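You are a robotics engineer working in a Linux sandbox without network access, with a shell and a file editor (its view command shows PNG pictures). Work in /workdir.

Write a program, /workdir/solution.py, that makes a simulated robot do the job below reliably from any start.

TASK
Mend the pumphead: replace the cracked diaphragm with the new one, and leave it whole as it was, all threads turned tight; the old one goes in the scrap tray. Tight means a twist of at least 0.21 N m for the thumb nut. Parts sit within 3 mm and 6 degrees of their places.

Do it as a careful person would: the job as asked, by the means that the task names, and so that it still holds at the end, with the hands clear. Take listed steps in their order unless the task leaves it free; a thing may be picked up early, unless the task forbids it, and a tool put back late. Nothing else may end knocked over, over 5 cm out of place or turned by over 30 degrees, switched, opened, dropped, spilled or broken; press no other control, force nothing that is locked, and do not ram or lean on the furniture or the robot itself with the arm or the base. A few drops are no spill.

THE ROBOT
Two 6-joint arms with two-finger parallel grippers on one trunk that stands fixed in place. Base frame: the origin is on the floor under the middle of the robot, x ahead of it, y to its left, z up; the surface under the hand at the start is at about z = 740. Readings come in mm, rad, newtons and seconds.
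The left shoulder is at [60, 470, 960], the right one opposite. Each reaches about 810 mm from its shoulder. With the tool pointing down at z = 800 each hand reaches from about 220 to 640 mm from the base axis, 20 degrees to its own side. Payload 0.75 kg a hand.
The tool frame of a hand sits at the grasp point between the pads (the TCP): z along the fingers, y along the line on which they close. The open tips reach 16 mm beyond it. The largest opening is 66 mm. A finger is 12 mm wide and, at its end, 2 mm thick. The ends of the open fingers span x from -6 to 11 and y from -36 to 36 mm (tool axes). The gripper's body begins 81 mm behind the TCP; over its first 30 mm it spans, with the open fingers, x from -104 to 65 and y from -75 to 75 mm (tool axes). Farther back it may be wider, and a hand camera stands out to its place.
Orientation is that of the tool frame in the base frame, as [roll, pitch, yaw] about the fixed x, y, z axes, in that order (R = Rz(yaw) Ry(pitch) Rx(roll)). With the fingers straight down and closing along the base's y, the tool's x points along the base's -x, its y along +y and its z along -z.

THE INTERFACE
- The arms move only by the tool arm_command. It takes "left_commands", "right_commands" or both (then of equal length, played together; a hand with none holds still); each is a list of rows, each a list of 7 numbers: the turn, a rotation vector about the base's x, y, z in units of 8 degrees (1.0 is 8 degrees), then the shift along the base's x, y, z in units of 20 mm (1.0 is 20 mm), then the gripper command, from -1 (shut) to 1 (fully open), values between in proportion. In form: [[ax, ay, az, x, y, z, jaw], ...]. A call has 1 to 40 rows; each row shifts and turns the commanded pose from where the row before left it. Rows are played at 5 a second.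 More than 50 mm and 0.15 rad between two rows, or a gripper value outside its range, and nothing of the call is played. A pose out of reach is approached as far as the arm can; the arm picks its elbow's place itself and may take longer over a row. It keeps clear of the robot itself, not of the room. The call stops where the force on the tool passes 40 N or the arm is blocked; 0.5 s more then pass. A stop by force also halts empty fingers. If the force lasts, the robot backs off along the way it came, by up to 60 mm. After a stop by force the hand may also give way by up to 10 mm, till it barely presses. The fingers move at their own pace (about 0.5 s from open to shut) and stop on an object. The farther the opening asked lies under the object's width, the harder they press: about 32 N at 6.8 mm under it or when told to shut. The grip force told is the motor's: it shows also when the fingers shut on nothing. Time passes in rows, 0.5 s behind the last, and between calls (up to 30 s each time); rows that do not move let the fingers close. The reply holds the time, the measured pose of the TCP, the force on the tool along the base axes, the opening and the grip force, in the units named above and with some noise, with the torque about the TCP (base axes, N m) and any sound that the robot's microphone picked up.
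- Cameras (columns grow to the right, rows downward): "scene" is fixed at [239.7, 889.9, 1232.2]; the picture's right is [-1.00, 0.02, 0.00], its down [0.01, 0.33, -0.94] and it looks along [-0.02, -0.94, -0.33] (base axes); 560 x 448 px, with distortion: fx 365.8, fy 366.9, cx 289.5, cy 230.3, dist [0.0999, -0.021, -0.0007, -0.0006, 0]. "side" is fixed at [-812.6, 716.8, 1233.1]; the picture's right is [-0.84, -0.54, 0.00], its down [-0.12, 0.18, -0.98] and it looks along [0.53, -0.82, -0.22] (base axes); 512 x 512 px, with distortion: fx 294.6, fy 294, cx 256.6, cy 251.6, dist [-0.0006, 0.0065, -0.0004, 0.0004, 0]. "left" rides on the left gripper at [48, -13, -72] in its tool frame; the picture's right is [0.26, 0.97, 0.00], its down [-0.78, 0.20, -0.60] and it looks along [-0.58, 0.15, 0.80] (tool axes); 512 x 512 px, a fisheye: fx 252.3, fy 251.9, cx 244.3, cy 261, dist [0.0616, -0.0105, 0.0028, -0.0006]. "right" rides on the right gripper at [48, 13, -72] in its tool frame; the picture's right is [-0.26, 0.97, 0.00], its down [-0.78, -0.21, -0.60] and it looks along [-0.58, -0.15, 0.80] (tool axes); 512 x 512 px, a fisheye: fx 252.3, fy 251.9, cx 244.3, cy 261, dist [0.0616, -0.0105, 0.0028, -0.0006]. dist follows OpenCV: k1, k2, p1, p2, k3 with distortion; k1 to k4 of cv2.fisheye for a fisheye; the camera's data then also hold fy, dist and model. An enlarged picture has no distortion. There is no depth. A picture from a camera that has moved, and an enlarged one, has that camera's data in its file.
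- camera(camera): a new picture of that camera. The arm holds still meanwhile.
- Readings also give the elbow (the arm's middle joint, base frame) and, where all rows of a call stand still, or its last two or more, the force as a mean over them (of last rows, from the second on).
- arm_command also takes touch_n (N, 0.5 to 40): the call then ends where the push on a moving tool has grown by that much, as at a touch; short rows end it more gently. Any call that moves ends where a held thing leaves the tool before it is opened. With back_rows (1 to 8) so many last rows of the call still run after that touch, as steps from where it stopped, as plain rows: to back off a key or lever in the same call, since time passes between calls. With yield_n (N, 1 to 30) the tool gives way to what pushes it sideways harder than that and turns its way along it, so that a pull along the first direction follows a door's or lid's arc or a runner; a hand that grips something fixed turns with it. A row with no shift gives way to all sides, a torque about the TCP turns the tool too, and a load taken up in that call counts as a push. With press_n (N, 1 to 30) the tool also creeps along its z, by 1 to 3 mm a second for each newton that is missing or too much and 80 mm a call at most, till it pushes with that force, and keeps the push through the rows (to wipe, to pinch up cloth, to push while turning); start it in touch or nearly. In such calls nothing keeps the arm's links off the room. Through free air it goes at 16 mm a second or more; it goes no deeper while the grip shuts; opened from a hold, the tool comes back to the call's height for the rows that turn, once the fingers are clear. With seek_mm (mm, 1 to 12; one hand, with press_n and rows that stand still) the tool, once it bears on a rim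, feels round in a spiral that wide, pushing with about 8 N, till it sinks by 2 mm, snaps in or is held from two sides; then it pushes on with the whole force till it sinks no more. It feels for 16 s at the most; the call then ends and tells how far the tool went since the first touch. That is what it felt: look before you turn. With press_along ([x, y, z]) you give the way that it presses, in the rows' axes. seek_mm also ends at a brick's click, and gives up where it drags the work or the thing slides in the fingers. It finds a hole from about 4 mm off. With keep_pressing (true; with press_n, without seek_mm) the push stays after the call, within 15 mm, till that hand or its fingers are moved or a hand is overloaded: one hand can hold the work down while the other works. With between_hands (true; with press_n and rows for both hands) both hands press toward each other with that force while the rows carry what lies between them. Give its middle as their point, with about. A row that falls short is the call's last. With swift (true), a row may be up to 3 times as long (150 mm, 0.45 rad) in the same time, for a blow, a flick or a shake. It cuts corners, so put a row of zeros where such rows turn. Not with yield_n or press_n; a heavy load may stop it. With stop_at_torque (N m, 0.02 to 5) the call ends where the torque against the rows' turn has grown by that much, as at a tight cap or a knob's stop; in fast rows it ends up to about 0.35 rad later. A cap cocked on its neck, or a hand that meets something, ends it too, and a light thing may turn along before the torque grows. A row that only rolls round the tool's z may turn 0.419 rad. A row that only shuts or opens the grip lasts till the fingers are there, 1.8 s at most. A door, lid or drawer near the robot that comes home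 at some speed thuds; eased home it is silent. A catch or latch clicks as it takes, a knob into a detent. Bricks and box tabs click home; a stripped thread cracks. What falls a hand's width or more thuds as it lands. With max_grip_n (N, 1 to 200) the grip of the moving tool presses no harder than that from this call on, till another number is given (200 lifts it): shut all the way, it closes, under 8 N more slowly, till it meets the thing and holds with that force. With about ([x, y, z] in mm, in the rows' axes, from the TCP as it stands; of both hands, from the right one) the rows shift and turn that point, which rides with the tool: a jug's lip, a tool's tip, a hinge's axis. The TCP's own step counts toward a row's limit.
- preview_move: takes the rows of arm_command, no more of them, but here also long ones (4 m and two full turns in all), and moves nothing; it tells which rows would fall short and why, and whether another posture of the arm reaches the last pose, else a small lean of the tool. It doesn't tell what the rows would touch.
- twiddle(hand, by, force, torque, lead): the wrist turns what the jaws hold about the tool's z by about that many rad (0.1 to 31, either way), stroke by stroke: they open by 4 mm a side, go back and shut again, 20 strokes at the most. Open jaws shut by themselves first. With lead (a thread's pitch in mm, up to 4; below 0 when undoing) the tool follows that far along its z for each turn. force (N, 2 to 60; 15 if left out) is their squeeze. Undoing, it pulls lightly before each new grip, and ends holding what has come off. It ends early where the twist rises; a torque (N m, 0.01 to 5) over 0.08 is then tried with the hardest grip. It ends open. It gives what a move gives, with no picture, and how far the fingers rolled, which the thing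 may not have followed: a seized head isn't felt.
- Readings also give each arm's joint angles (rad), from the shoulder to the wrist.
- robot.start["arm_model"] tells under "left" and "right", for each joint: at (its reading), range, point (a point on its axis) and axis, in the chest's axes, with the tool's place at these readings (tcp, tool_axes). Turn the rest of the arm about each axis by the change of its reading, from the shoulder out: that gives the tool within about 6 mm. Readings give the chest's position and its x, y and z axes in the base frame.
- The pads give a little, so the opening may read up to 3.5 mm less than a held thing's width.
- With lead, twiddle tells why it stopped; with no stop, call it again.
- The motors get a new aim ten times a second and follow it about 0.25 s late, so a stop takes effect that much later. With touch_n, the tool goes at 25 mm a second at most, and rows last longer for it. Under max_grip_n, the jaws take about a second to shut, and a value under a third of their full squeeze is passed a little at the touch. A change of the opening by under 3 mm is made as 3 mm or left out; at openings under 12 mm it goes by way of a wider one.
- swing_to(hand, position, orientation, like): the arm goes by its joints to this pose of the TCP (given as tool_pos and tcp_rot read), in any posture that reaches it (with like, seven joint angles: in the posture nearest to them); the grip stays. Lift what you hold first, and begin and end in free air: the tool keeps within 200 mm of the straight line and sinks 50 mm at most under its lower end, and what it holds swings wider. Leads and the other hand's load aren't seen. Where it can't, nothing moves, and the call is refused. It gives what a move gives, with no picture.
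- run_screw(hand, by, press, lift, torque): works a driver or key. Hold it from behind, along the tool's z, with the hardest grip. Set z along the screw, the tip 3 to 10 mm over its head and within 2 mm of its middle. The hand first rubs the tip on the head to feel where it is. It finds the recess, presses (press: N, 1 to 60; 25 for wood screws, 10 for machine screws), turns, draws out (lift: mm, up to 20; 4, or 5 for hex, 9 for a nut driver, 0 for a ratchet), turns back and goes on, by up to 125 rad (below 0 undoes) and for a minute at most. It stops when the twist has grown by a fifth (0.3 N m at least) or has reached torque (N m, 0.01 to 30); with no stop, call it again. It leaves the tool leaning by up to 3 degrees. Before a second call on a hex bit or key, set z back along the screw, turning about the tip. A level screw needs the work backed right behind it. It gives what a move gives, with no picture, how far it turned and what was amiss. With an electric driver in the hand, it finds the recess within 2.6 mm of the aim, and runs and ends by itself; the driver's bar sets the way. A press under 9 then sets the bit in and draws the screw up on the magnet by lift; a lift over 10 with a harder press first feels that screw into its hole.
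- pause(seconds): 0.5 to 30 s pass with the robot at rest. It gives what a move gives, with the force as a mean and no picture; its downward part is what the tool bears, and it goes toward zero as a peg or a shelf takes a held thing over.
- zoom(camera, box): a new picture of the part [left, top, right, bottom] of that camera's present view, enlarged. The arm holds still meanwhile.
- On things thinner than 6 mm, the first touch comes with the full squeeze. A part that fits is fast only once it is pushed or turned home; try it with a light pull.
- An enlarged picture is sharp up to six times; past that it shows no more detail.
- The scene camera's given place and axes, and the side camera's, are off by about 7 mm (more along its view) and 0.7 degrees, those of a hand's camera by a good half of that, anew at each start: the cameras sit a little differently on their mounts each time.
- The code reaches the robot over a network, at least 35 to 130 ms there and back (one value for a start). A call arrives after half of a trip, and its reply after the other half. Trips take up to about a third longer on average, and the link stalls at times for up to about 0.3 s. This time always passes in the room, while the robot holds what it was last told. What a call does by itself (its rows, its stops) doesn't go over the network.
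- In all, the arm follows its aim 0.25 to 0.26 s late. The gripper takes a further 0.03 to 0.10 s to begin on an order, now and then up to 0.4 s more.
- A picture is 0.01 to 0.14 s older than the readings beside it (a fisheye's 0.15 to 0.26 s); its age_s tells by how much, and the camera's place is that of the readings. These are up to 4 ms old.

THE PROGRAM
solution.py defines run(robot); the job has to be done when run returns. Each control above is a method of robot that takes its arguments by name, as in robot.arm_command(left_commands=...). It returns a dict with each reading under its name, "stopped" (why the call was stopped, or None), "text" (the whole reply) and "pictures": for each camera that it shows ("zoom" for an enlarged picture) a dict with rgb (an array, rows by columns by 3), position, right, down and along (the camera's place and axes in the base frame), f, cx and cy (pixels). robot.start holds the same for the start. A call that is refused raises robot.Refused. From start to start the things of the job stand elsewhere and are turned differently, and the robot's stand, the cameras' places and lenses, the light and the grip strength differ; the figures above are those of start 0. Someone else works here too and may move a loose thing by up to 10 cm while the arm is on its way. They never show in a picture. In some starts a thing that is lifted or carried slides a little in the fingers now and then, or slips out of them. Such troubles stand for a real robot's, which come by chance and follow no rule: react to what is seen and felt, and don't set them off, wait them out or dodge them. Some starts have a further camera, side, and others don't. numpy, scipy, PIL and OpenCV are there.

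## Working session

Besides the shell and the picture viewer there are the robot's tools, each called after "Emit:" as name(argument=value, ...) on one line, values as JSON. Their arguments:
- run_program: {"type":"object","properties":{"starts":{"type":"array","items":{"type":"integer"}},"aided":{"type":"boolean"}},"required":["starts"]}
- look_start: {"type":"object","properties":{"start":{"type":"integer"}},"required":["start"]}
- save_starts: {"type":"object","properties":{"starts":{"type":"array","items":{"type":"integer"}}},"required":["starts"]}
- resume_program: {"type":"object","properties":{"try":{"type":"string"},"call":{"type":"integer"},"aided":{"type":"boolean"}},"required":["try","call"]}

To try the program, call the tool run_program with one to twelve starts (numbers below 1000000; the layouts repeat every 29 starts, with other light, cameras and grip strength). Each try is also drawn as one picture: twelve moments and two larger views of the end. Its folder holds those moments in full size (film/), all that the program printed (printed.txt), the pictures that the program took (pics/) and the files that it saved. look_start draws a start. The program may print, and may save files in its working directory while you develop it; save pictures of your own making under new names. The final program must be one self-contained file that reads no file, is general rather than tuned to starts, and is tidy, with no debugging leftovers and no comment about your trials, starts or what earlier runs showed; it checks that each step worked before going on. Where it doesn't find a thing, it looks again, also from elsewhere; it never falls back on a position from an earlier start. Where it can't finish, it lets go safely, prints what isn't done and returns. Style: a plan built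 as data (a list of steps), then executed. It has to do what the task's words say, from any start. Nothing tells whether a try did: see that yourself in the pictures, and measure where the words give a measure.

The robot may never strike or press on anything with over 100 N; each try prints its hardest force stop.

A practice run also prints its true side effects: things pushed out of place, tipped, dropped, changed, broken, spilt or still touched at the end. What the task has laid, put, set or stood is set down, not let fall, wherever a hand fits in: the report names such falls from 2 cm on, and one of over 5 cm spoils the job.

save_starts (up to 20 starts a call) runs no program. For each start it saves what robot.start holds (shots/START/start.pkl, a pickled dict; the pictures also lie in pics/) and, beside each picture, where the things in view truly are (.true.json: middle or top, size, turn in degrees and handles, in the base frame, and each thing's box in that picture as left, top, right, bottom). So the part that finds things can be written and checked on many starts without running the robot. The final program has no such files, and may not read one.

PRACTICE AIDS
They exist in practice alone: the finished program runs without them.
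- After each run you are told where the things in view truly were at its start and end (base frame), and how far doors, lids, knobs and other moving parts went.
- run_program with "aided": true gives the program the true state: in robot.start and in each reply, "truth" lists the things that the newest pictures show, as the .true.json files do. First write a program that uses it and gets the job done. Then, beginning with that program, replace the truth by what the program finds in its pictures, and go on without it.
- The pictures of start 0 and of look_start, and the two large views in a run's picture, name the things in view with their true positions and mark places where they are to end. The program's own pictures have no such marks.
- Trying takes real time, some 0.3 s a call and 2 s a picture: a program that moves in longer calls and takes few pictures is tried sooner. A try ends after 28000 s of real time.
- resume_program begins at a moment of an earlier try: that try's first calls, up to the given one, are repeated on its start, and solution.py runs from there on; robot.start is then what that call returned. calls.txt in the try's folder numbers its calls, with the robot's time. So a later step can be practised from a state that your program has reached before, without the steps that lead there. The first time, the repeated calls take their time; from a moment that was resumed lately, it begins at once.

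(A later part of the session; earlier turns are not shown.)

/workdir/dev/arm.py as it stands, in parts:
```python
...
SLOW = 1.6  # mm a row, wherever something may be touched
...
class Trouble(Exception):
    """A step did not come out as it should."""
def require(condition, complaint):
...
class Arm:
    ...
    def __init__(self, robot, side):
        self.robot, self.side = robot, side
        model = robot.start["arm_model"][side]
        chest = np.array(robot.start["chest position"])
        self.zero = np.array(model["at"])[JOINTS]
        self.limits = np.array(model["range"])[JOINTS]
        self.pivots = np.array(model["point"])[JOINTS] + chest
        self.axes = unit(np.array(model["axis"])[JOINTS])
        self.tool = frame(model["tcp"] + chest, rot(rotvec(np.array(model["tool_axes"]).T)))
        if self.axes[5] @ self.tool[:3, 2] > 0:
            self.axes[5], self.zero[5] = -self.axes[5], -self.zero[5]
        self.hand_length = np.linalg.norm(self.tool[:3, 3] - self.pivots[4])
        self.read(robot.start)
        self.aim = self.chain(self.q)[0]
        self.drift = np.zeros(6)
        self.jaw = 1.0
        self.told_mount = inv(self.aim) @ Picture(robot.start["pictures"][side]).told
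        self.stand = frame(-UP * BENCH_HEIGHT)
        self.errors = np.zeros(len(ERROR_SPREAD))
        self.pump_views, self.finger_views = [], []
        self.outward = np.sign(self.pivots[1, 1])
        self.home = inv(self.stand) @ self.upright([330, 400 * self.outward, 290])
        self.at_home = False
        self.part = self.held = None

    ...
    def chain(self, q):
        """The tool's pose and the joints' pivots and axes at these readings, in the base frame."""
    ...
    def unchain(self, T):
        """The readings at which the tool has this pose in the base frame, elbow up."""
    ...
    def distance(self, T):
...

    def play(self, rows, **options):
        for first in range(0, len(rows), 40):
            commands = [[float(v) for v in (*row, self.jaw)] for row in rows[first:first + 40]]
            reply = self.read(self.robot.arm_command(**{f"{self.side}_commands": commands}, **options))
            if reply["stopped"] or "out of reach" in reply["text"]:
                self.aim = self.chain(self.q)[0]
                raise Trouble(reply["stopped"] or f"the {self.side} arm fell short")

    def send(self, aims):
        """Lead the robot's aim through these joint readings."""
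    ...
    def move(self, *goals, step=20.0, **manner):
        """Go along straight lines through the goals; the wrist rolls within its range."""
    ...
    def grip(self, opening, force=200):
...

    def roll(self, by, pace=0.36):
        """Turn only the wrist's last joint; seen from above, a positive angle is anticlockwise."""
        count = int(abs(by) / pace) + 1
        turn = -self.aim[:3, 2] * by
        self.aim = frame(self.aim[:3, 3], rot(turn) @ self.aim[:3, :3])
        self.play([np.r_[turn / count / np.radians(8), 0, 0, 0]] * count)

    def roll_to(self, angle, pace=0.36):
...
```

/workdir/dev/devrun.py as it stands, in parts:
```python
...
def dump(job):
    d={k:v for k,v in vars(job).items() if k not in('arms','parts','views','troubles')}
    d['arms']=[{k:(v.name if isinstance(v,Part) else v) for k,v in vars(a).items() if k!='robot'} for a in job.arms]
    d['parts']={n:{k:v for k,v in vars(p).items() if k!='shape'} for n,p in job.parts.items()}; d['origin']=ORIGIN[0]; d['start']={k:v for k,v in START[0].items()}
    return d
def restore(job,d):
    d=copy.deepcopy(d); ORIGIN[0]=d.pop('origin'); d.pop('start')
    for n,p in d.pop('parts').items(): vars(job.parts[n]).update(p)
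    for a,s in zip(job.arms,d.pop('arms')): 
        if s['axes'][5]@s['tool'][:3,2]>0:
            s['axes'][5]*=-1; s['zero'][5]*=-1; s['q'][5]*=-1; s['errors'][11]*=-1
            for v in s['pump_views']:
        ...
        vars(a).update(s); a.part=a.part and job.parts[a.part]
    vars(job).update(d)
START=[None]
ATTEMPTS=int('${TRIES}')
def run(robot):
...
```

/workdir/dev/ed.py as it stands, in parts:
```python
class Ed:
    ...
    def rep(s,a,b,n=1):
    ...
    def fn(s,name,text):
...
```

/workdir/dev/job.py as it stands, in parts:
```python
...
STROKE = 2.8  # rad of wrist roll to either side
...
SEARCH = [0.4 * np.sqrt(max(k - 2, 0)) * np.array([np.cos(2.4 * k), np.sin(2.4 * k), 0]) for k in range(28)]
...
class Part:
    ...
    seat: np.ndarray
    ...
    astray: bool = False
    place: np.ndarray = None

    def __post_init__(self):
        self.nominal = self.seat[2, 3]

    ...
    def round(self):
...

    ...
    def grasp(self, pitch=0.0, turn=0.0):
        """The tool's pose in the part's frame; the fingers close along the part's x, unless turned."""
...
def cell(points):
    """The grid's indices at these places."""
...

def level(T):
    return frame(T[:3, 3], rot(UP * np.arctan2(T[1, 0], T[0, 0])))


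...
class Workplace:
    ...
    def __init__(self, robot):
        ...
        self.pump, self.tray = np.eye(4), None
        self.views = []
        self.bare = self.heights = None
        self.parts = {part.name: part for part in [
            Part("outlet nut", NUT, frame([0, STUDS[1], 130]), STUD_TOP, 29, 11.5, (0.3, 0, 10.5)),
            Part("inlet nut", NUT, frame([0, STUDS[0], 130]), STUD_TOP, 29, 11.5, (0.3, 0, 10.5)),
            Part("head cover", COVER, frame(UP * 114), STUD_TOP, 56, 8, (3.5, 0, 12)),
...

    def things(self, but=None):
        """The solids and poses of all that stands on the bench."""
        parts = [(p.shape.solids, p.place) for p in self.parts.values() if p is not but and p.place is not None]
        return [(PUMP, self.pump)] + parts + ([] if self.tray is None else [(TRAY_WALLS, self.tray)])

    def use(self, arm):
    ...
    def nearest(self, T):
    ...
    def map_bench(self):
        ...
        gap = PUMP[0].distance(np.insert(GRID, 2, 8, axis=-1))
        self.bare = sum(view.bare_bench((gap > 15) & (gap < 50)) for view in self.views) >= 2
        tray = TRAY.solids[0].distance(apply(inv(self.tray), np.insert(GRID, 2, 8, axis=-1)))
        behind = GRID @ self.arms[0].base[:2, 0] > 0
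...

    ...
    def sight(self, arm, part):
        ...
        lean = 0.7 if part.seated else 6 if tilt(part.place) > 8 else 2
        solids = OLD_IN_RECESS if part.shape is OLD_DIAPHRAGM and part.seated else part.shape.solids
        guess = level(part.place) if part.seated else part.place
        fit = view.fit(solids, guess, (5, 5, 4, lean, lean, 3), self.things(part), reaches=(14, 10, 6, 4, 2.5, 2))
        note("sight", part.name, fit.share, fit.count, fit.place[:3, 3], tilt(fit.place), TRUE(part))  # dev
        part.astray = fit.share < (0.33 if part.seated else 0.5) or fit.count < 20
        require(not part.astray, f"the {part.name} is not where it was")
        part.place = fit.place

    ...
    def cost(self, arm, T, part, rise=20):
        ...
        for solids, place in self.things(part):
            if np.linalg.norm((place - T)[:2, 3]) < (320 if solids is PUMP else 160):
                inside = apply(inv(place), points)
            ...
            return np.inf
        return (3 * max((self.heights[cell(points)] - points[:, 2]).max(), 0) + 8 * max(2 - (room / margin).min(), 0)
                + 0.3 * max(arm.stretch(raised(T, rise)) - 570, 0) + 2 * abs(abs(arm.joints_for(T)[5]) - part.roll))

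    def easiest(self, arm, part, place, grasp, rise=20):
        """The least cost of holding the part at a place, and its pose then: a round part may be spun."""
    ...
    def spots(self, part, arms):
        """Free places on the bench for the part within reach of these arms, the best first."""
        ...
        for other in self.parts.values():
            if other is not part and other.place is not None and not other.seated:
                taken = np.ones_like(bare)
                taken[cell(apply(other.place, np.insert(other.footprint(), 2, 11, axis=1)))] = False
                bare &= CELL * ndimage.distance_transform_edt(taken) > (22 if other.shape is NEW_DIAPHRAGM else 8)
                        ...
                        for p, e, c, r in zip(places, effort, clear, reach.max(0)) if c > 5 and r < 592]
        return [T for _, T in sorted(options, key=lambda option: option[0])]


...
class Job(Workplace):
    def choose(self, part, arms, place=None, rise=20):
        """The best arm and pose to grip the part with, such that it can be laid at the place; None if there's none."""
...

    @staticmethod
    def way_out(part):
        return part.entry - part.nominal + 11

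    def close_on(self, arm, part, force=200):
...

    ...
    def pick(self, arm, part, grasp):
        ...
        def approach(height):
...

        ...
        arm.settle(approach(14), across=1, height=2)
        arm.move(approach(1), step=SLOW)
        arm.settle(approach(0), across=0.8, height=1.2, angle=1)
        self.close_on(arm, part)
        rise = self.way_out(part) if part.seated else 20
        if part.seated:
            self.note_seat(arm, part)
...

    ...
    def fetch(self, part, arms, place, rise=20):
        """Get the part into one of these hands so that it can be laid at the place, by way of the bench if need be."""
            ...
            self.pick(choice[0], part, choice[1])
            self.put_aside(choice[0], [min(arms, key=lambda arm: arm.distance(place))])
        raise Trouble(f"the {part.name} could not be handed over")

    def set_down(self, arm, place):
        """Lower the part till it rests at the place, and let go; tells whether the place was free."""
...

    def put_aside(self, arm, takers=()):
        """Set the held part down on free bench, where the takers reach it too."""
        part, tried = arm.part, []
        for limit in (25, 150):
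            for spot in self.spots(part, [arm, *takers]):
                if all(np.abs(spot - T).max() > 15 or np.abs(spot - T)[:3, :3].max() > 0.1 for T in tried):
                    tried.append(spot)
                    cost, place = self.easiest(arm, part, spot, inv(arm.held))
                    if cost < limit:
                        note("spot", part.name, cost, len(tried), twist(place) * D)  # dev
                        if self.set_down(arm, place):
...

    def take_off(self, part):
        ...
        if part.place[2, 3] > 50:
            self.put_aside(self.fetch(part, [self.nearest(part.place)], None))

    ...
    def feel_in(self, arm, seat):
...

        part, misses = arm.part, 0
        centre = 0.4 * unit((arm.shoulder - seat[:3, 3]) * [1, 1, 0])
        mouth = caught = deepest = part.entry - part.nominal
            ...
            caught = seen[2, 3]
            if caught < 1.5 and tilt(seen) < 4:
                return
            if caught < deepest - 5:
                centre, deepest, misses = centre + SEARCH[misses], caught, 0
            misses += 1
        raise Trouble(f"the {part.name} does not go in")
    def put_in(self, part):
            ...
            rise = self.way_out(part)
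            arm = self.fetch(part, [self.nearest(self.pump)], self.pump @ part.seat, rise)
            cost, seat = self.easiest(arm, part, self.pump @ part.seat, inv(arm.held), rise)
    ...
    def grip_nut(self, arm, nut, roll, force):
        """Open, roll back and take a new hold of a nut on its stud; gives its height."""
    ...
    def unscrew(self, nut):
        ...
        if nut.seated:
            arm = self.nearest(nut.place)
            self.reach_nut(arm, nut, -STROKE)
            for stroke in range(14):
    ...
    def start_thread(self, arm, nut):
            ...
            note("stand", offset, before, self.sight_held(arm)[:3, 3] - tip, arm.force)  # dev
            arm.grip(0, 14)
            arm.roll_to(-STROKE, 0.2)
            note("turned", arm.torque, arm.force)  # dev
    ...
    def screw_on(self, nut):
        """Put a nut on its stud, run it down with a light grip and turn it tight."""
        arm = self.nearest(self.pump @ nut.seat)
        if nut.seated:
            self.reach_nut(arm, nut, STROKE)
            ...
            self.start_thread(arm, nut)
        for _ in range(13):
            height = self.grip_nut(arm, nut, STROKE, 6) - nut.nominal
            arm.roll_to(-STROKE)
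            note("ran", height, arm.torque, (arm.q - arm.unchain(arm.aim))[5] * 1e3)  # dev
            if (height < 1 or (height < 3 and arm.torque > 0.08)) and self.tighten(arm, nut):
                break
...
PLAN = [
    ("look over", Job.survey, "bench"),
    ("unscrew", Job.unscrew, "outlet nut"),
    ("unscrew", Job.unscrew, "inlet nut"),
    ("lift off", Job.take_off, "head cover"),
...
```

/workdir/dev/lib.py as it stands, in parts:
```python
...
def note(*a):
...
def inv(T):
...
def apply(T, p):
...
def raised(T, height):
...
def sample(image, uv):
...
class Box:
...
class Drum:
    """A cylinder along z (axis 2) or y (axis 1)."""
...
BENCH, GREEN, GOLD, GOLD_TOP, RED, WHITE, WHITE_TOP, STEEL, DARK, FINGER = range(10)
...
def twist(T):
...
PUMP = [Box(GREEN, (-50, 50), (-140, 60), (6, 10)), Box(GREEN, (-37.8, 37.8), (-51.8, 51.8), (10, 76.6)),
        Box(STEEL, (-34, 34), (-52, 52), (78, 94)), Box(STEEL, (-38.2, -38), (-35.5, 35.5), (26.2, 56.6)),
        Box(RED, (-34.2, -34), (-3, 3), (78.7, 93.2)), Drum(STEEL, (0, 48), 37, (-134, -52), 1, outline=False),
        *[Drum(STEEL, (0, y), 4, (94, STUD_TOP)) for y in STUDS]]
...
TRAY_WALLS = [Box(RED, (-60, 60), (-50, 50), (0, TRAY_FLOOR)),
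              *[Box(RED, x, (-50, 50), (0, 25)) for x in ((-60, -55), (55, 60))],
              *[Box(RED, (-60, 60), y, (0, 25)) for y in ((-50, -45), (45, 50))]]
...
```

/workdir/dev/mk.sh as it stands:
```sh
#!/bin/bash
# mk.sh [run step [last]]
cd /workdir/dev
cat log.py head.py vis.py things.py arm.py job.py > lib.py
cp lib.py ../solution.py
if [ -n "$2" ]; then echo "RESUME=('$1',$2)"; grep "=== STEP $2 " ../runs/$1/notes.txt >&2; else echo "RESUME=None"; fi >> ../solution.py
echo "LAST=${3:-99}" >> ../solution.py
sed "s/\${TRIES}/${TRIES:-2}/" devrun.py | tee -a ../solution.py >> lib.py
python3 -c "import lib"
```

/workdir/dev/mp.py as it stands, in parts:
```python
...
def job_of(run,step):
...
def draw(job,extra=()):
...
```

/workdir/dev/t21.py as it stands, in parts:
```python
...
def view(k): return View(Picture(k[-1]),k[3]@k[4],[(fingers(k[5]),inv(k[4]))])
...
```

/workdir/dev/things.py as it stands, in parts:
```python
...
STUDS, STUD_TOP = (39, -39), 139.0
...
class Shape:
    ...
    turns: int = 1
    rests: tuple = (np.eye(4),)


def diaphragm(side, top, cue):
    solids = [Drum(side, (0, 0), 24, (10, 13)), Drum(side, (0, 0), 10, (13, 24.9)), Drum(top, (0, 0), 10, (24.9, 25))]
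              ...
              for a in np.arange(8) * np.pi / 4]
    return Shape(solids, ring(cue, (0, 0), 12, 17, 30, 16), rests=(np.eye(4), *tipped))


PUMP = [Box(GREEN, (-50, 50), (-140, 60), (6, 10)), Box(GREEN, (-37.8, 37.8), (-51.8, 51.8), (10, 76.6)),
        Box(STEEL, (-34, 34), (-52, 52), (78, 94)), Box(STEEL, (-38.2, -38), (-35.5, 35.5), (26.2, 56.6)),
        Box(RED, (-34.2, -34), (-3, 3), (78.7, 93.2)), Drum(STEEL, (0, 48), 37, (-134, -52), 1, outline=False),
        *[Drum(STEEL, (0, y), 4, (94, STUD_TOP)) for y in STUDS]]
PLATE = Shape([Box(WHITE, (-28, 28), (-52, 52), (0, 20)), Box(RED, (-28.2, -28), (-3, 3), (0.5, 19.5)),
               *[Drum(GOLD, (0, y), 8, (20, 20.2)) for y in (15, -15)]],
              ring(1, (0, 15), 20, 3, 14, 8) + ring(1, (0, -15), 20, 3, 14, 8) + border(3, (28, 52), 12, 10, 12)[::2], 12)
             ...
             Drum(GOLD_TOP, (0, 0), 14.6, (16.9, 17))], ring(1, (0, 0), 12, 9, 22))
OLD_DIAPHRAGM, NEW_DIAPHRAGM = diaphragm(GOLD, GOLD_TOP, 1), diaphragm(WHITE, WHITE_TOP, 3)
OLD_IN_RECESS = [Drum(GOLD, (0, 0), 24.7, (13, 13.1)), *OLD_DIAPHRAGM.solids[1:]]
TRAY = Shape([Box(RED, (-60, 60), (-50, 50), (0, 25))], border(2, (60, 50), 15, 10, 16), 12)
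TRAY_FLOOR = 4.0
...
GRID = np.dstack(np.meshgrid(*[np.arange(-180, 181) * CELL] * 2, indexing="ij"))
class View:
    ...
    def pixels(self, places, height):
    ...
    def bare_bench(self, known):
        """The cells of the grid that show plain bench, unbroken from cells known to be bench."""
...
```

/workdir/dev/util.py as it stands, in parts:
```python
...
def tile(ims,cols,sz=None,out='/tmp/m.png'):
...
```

View /tmp/m.png

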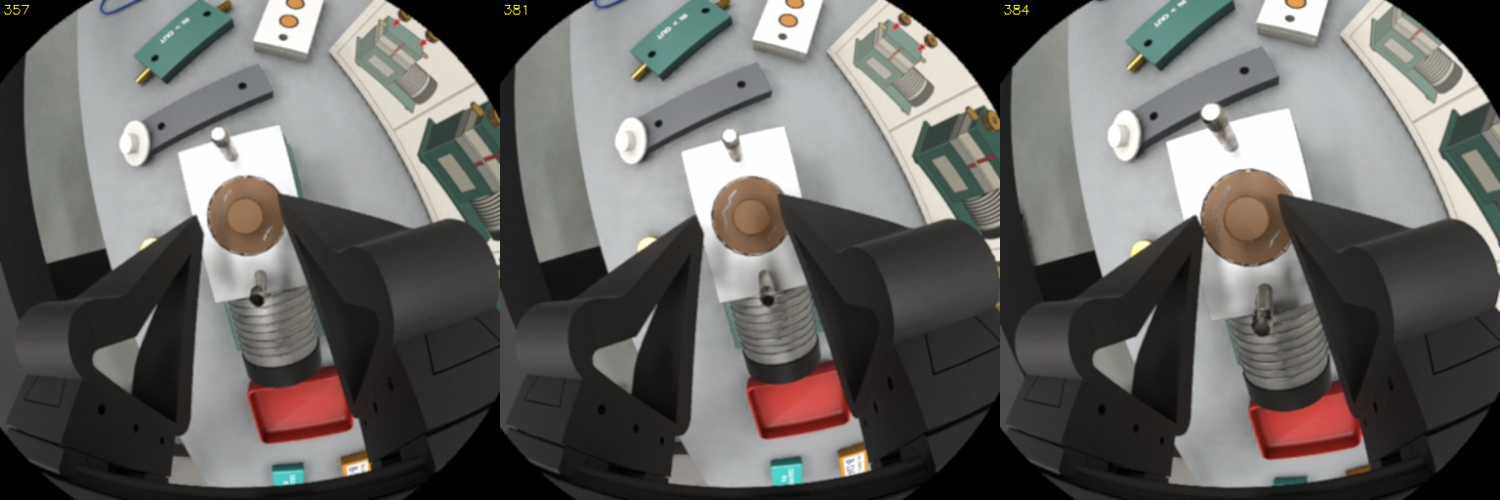

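```bash
cd /workdir/dev; cat > /tmp/p.py <<'E'
import sys; sys.path.insert(0,'/workdir/dev')
from ed import Ed
with Ed('things.py') as e:
    e.rep("    rests: tuple = (np.eye(4),)\n","    rests: tuple = (np.eye(4),)\n    sunk: list = None\n")
    e.rep("def diaphragm(side, top, cue):","def diaphragm(side, top, cue, rim):")
    e.rep("rests=(np.eye(4), *tipped))","rests=(np.eye(4), *tipped),\n                 sunk=[Drum(side, (0, 0), rim, (13, 13.1)), *solids[1:]])")
    e.rep("diaphragm(GOLD, GOLD_TOP, 1), diaphragm(WHITE, WHITE_TOP, 3)","diaphragm(GOLD, GOLD_TOP, 1, 24.7), diaphragm(WHITE, WHITE_TOP, 3, 24)")
    e.rep("OLD_IN_RECESS = [Drum(GOLD, (0, 0), 24.7, (13, 13.1)), *OLD_DIAPHRAGM.solids[1:]]\n","")
    e.rep("PUMP = [Box(GREEN, (-50","STUD_SOLIDS = [Drum(STEEL, (0, y), 4, (94, STUD_TOP)) for y in STUDS]\nPUMP = [Box(GREEN, (-50")
    e.rep("        *[Drum(STEEL, (0, y), 4, (94, STUD_TOP)) for y in STUDS]]","        *STUD_SOLIDS]")
with Ed('arm.py') as e:
    e.rep("""                self.aim = self.chain(self.q)[0]
                raise Trouble(""","""                self.aim = self.chain(self.q)[0]
                if "stop_at_torque" in options and "torque" in (reply["stopped"] or ""):
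                    return False
                raise Trouble(""")
    e.rep("""arm fell short")
""","""arm fell short")
        return True
""")
    e.rep("""    def play(self, rows, **options):
""","""    def play(self, rows, **options):
        \"\"\"Tells whether the rows ran to their end; any stop but one that was asked for is trouble.\"\"\"
""")
    e.rep("def roll(self, by, pace=0.36):","def roll(self, by, pace=0.36, **options):")
    e.rep("        self.play([np.r_[turn / count / np.radians(8), 0, 0, 0]] * count)","        return self.play([np.r_[turn / count / np.radians(8), 0, 0, 0]] * count, **options)")
    e.fn("roll_to","""    def roll_to(self, angle, pace=0.36, **options):
        return self.roll(angle - self.unchain(self.aim)[5], pace, **options)""")
with Ed('job.py') as e:
    e.rep("outlet nut","motor-side nut",0); e.rep("inlet nut","outer nut",0)
    e.rep("    place: np.ndarray = None\n","    place: np.ndarray = None\n    berth: np.ndarray = None\n    arm: Arm = None\n")
    e.rep("        self.views = []\n        self.bare","        self.views, self.blocked = [], []\n        self.bare")
    e.rep("else 160)","else 215)")
    e.rep("""        self.bare = sum(view.bare_bench((gap > 15) & (gap < 50)) for view in self.views) >= 2
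""","""        beside = (gap > 15) & (gap < 50)
        bare = joined(sum(joined(view.plain_cells(), beside) for view in self.views) >= 2, beside)
        columns = beside.any(0) & bare.any(0)
        require(columns.any(), "no free bench is in sight")
        bare[:int(np.median(bare[:, columns].argmax(0)))] = False
        self.bare = bare
""")
    e.rep('''def level(T):''','''def joined(cells, known):
    """Those of the cells that hang together with the known ones."""
    patches = ndimage.label(cells)[0]
    return cells & (np.bincount(patches[known], minlength=patches.max() + 1) > 30)[patches]


def level(T):''')
    e.rep("""        solids = OLD_IN_RECESS if part.shape is OLD_DIAPHRAGM and part.seated else part.shape.solids
        guess = level(part.place) if part.seated else part.place
        fit = view.fit(solids, guess, (5, 5, 4, lean, lean, 3), self.things(part), reaches=(14, 10, 6, 4, 2.5, 2))""",
"""        guess = level(part.place) if part.seated else part.place
        solids, others = part.shape.solids, self.things(part)
        if part.seated and part.shape.sunk:
            solids, others = part.shape.sunk, [(STUD_SOLIDS, self.pump)]
        fit = view.fit(solids, guess, (5, 5, 4, lean, lean, 3), others, reaches=(14, 10, 6, 4, 2.5, 2))""")
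    e.rep("""        return (3 * max((self""","""        setbacks = sum(np.abs((T - other)[:3] * [35, 35, 35, 1]).max() < 15 for other in self.blocked)
        return (3 * max((self""")
    e.rep("- part.roll))\n","- part.roll)\n                + 20 * setbacks)\n")
    e.rep("""            if other is not part and other.place is not None and not other.seated:
                taken = np.ones_like(bare)
                taken[cell(apply(other.place, np""","""            place = other.berth if other.seated else other.place
            if other is not part and place is not None:
                taken = np.ones_like(bare)
                taken[cell(apply(place, np""")
    e.rep("""        return [T for _, T in sorted(options, key=lambda option: option[0])]
""","""        spots = []
        for _, T in sorted(options, key=lambda option: option[0]):
            if all(np.abs((T - other)[:3] * [150, 150, 150, 1]).max() > 15 for other in spots):
                spots.append(T)
                yield T
        cover = self.parts["head cover"]
        under = cover.berth if cover.seated else cover.place
        if part.shape is PLATE and under is not None:
            yield raised(level(under), 16)

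    def find_berth(self, part, arm, grasp, takers=()):
        \"\"\"Where the arm can lay the part down with this grasp and the takers can get at it; None if nowhere.\"\"\"
        for limit in (25, 150):
            for spot in self.spots(part, [arm, *takers]):
                cost, place = self.easiest(arm, part, spot, grasp)
                if cost < limit and all(self.easiest(taker, part, spot, part.grasp())[0] < limit for taker in takers):
                    note("spot", part.name, arm.side, cost, twist(place) * D)  # dev
                    return place
        return None
""")
    e.fn("put_aside",'''    def put_aside(self, arm, takers=()):
        """Set the held part down on free bench, where the takers reach it too."""
        place = self.find_berth(arm.part, arm, inv(arm.held), takers)
        if place is None:
            for part in self.parts.values():
                part.berth = None
            raise Trouble(f"there is no room for the {arm.part.name}")
        if not self.set_down(arm, place):
            self.bare &= np.linalg.norm(GRID - place[:2, 3], axis=2) > 30
            raise Trouble("something lies in the way")''')
    e.rep('''    @staticmethod
    def way_out''','''    def reserve(self, part):
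        """Give the part an arm and a berth on the bench; a diaphragm may have to change hands there."""
        arms = sorted(self.arms, key=lambda arm: arm.distance(part.seat))
        for arm in arms[:1] if part.round else arms:
            choice = self.choose(part, [arm])
            if choice:
                part.berth = self.find_berth(part, *choice, arms[1:] if part.shape is OLD_DIAPHRAGM else ())
                if part.berth is not None:
                    part.arm = arm
                    return True
        return False

    def share_out(self):
        """Before anything comes off, make sure that there is room for all of it."""
        *nuts, cover, plate, old, _ = self.parts.values()
        for order in ([old, cover, *nuts, plate], [cover, old, *nuts, plate], [cover, *nuts, plate]):
            for part in self.parts.values():
                part.arm, part.berth = self.nearest(part.seat), None
            if all(self.reserve(part) for part in order):
                return
        raise Trouble("there is no room for the parts")

    @staticmethod
    def way_out''')
    e.rep("self.put_aside(self.fetch(part, [self.nearest(part.place)], None))","self.put_aside(self.fetch(part, [part.arm], None))\n        part.berth = None")
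    e.rep("self.fetch(part, [self.nearest(self.pump)], self.pump","self.fetch(part, [part.arm], self.pump")
    e.rep("[min(arms, key=lambda arm: arm.distance(place))]","[arms[0] if len(arms) == 1 else self.nearest(place)]")
    e.rep("            arm = self.nearest(nut.place)\n","            arm = nut.arm\n")
    e.rep("        arm = self.nearest(self.pump @ nut.seat)\n","        arm = nut.arm\n")
    e.rep("""        arm.move(approach(1), step=SLOW)
""","""        self.blocked.append(approach(0))
        arm.move(approach(1), step=SLOW)
        require((arm.pose - approach(0))[2, 3] < 6, f"something keeps the hand from the {part.name}")
""")
    e.rep("""        self.close_on(arm, part)
        rise""","""        self.close_on(arm, part)
        self.blocked.pop()
        rise""")
    e.rep("""        part, misses = arm.part, 0
""","""        part, misses, entered = arm.part, 0, None
""")
    e.rep("if caught < 1.5 and","if caught < (1.1 if part.round else 2) and")
    e.rep("""                centre, deepest, misses = centre + SEARCH[misses], caught, 0
""","""                entered = SEARCH[misses] if entered is None else entered
                deepest, misses = caught, 0
            if entered is not None:
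                centre = entered - 0.7 * (seat[:3, :3] @ seen[:3, 3] * [1, 1, 0] - entered)
""")
    e.rep("""        for _ in range(13):
            height = self.grip_nut(arm, nut, STROKE, 6) - nut.nominal
            arm.roll_to(-STROKE)
""","""        for _ in range(16):
            height = self.grip_nut(arm, nut, STROKE, 8) - nut.nominal
            loose = arm.roll_to(-STROKE, 0.36 if height > 3 else 0.16, stop_at_torque=0.07)
""")
    e.rep("if (height < 1 or (height < 3 and arm.torque > 0.08)) and self","if (height < 0.7 or not loose) and self")
    e.rep("""            arm.grip(0, 14)
            arm.roll_to(-STROKE, 0.2)""","""            arm.grip(0, 14)
            arm.roll_to(-STROKE, 0.2, stop_at_torque=0.15)""")
    e.rep("""    ("look over", Job.survey, "bench"),
""","""    ("look over", Job.survey, "bench"),
    ("share out", Job.share_out, "free room"),
""")
with Ed('things.py') as e:
    e.fn("bare_bench",'''    def plain_cells(self):
        """The cells of the grid that look like bare bench."""
        edges = ndimage.gaussian_gradient_magnitude(self.pic.light, 1.2)
        plain = (edges < 0.012) & (self.pic.chroma < 0.12) & (self.pic.light > -0.6) & (self.clear > 0)
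        plain = ndimage.binary_erosion(ndimage.binary_closing(plain), iterations=2).astype(np.float32)
        return ndimage.binary_opening(sample(plain, self.pixels(GRID, 0)) > 0.5, iterations=3)''')
with Ed('devrun.py') as e:
    e.rep("{k:v for k,v in vars(p).items() if k!='shape'}","{k:(v.side if isinstance(v,Arm) else v) for k,v in vars(p).items() if k!='shape'}")
    e.rep("    vars(job).update(d)\n","    vars(job).update(d)\n    for p in job.parts.values(): p.arm={a.side:a for a in job.arms}.get(p.arm)\n")
E
python3 /tmp/p.py; TRIES=3 ./mk.sh; cat > t34.py <<'E'
from mp import *
import time
ims=[]
lib.note=lambda *a: print(*a[1:4],end='; ') if a[0]=='spot' else None
for r in sys.argv[1:]:
    j=job_of(r,1); t=time.time()
    try: j.share_out()
    except Trouble as e: print(e)
    print(r,round(time.time()-t,1)); ims.append(draw(j,[(p,p.berth) for p in j.parts.values() if p.berth is not None]))
tile(ims,3,480)
E
python3 t34.py 022_start{0,1,3,4,5,8} | sed -E 's/([0-9]\.[0-9])[0-9]+/\1/g'
```

```text
Traceback (most recent call last):
  File "/workdir/dev/t34.py", line 6, in <module>
    j=job_of(r,1); t=time.time()
  File "/workdir/dev/mp.py", line 7, in job_of
    job=Job(types.SimpleNamespace(start=st['start'],Refused=KeyError)); restore(job,st); return job
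                                                                        ~~~~~~~^^^^^^^^
  File "/workdir/dev/lib.py", line 1581, in restore
    for n,p in d.pop('parts').items(): vars(job.parts[n]).update(p)
                                            ~~~~~~~~~^^^
KeyError: 'outlet nut'
```

View /tmp/m.png

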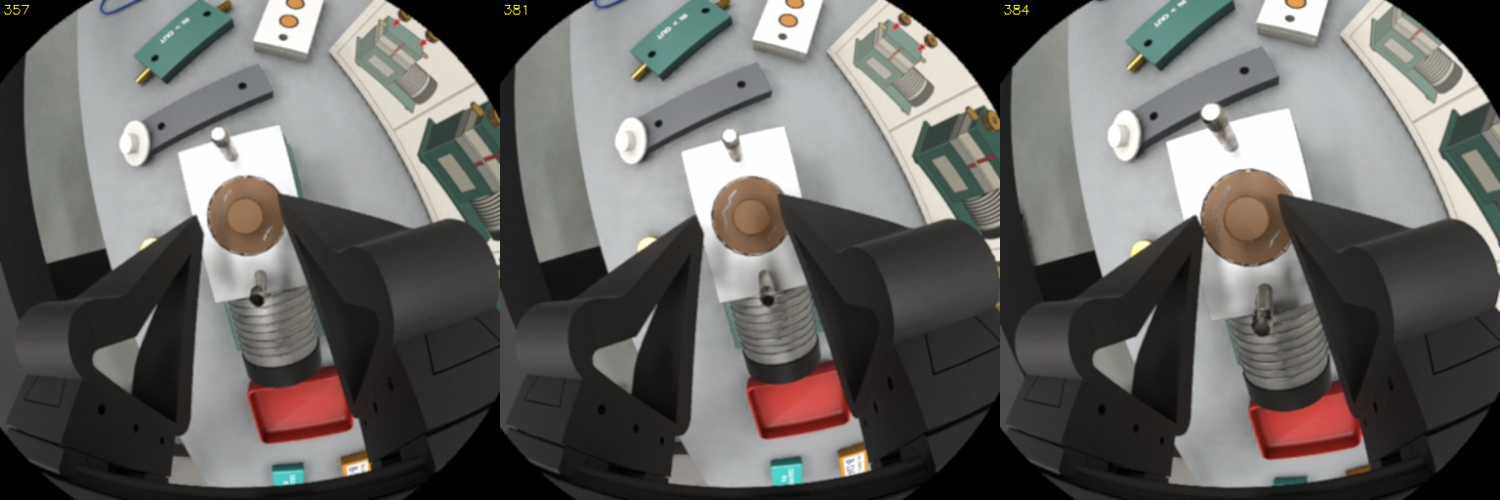

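```bash
cd /workdir/dev; cat > /tmp/p.py <<'E'
import sys; sys.path.insert(0,'/workdir/dev')
from ed import Ed
with Ed('job.py') as e:
    e.fn("things",'''    def things(self, but=None):
        """The solids and poses of all that stands on the bench, but for a part and those that sit above it."""
        parts = [(p.shape.solids, p.place) for p in self.parts.values()
                 if p is not but and p.place is not None and not (but and p.seated and p.nominal > but.nominal)]
        return [(PUMP, self.pump)] + parts + ([] if self.tray is None else [(TRAY_WALLS, self.tray)])''')
with Ed('devrun.py') as e:
    e.rep("for n,p in d.pop('parts').items(): vars(job.parts[n]).update(p)","for q,p in zip(job.parts.values(),d.pop('parts').values()): p.pop('name'); vars(q).update(p)")
E
python3 /tmp/p.py; TRIES=3 ./mk.sh; python3 t34.py 022_start{0,1,3,4,5,8} | sed -E 's/([0-9]\.[0-9])[0-9]+/\1/g'
```

```text
cracked diaphragm right 0.1; head cover right 5.9; motor-side nut right 0.0; outer nut right 0.7; valve plate right 3.6; 022_start0 0.7
cracked diaphragm left 6.9; head cover left 0.0; motor-side nut right 0.4; outer nut left 5.0; valve plate left 0.0; 022_start1 0.6
cracked diaphragm left 0.6; head cover left 4.1; motor-side nut left 5.5; outer nut left 0.9; valve plate left 4.5; 022_start3 0.7
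cracked diaphragm left 0.0; head cover left 5.6; motor-side nut left 11.4; outer nut left 1.4; valve plate left 0.6; 022_start4 0.6
cracked diaphragm right 5.7; head cover right 1.5; motor-side nut right 0.1; outer nut right 0.0; valve plate right 4.0; 022_start5 0.7
cracked diaphragm right 0.0; head cover right 2.0; motor-side nut right 0.9; outer nut left 0.7; valve plate right 2.8; 022_start8 0.6
```

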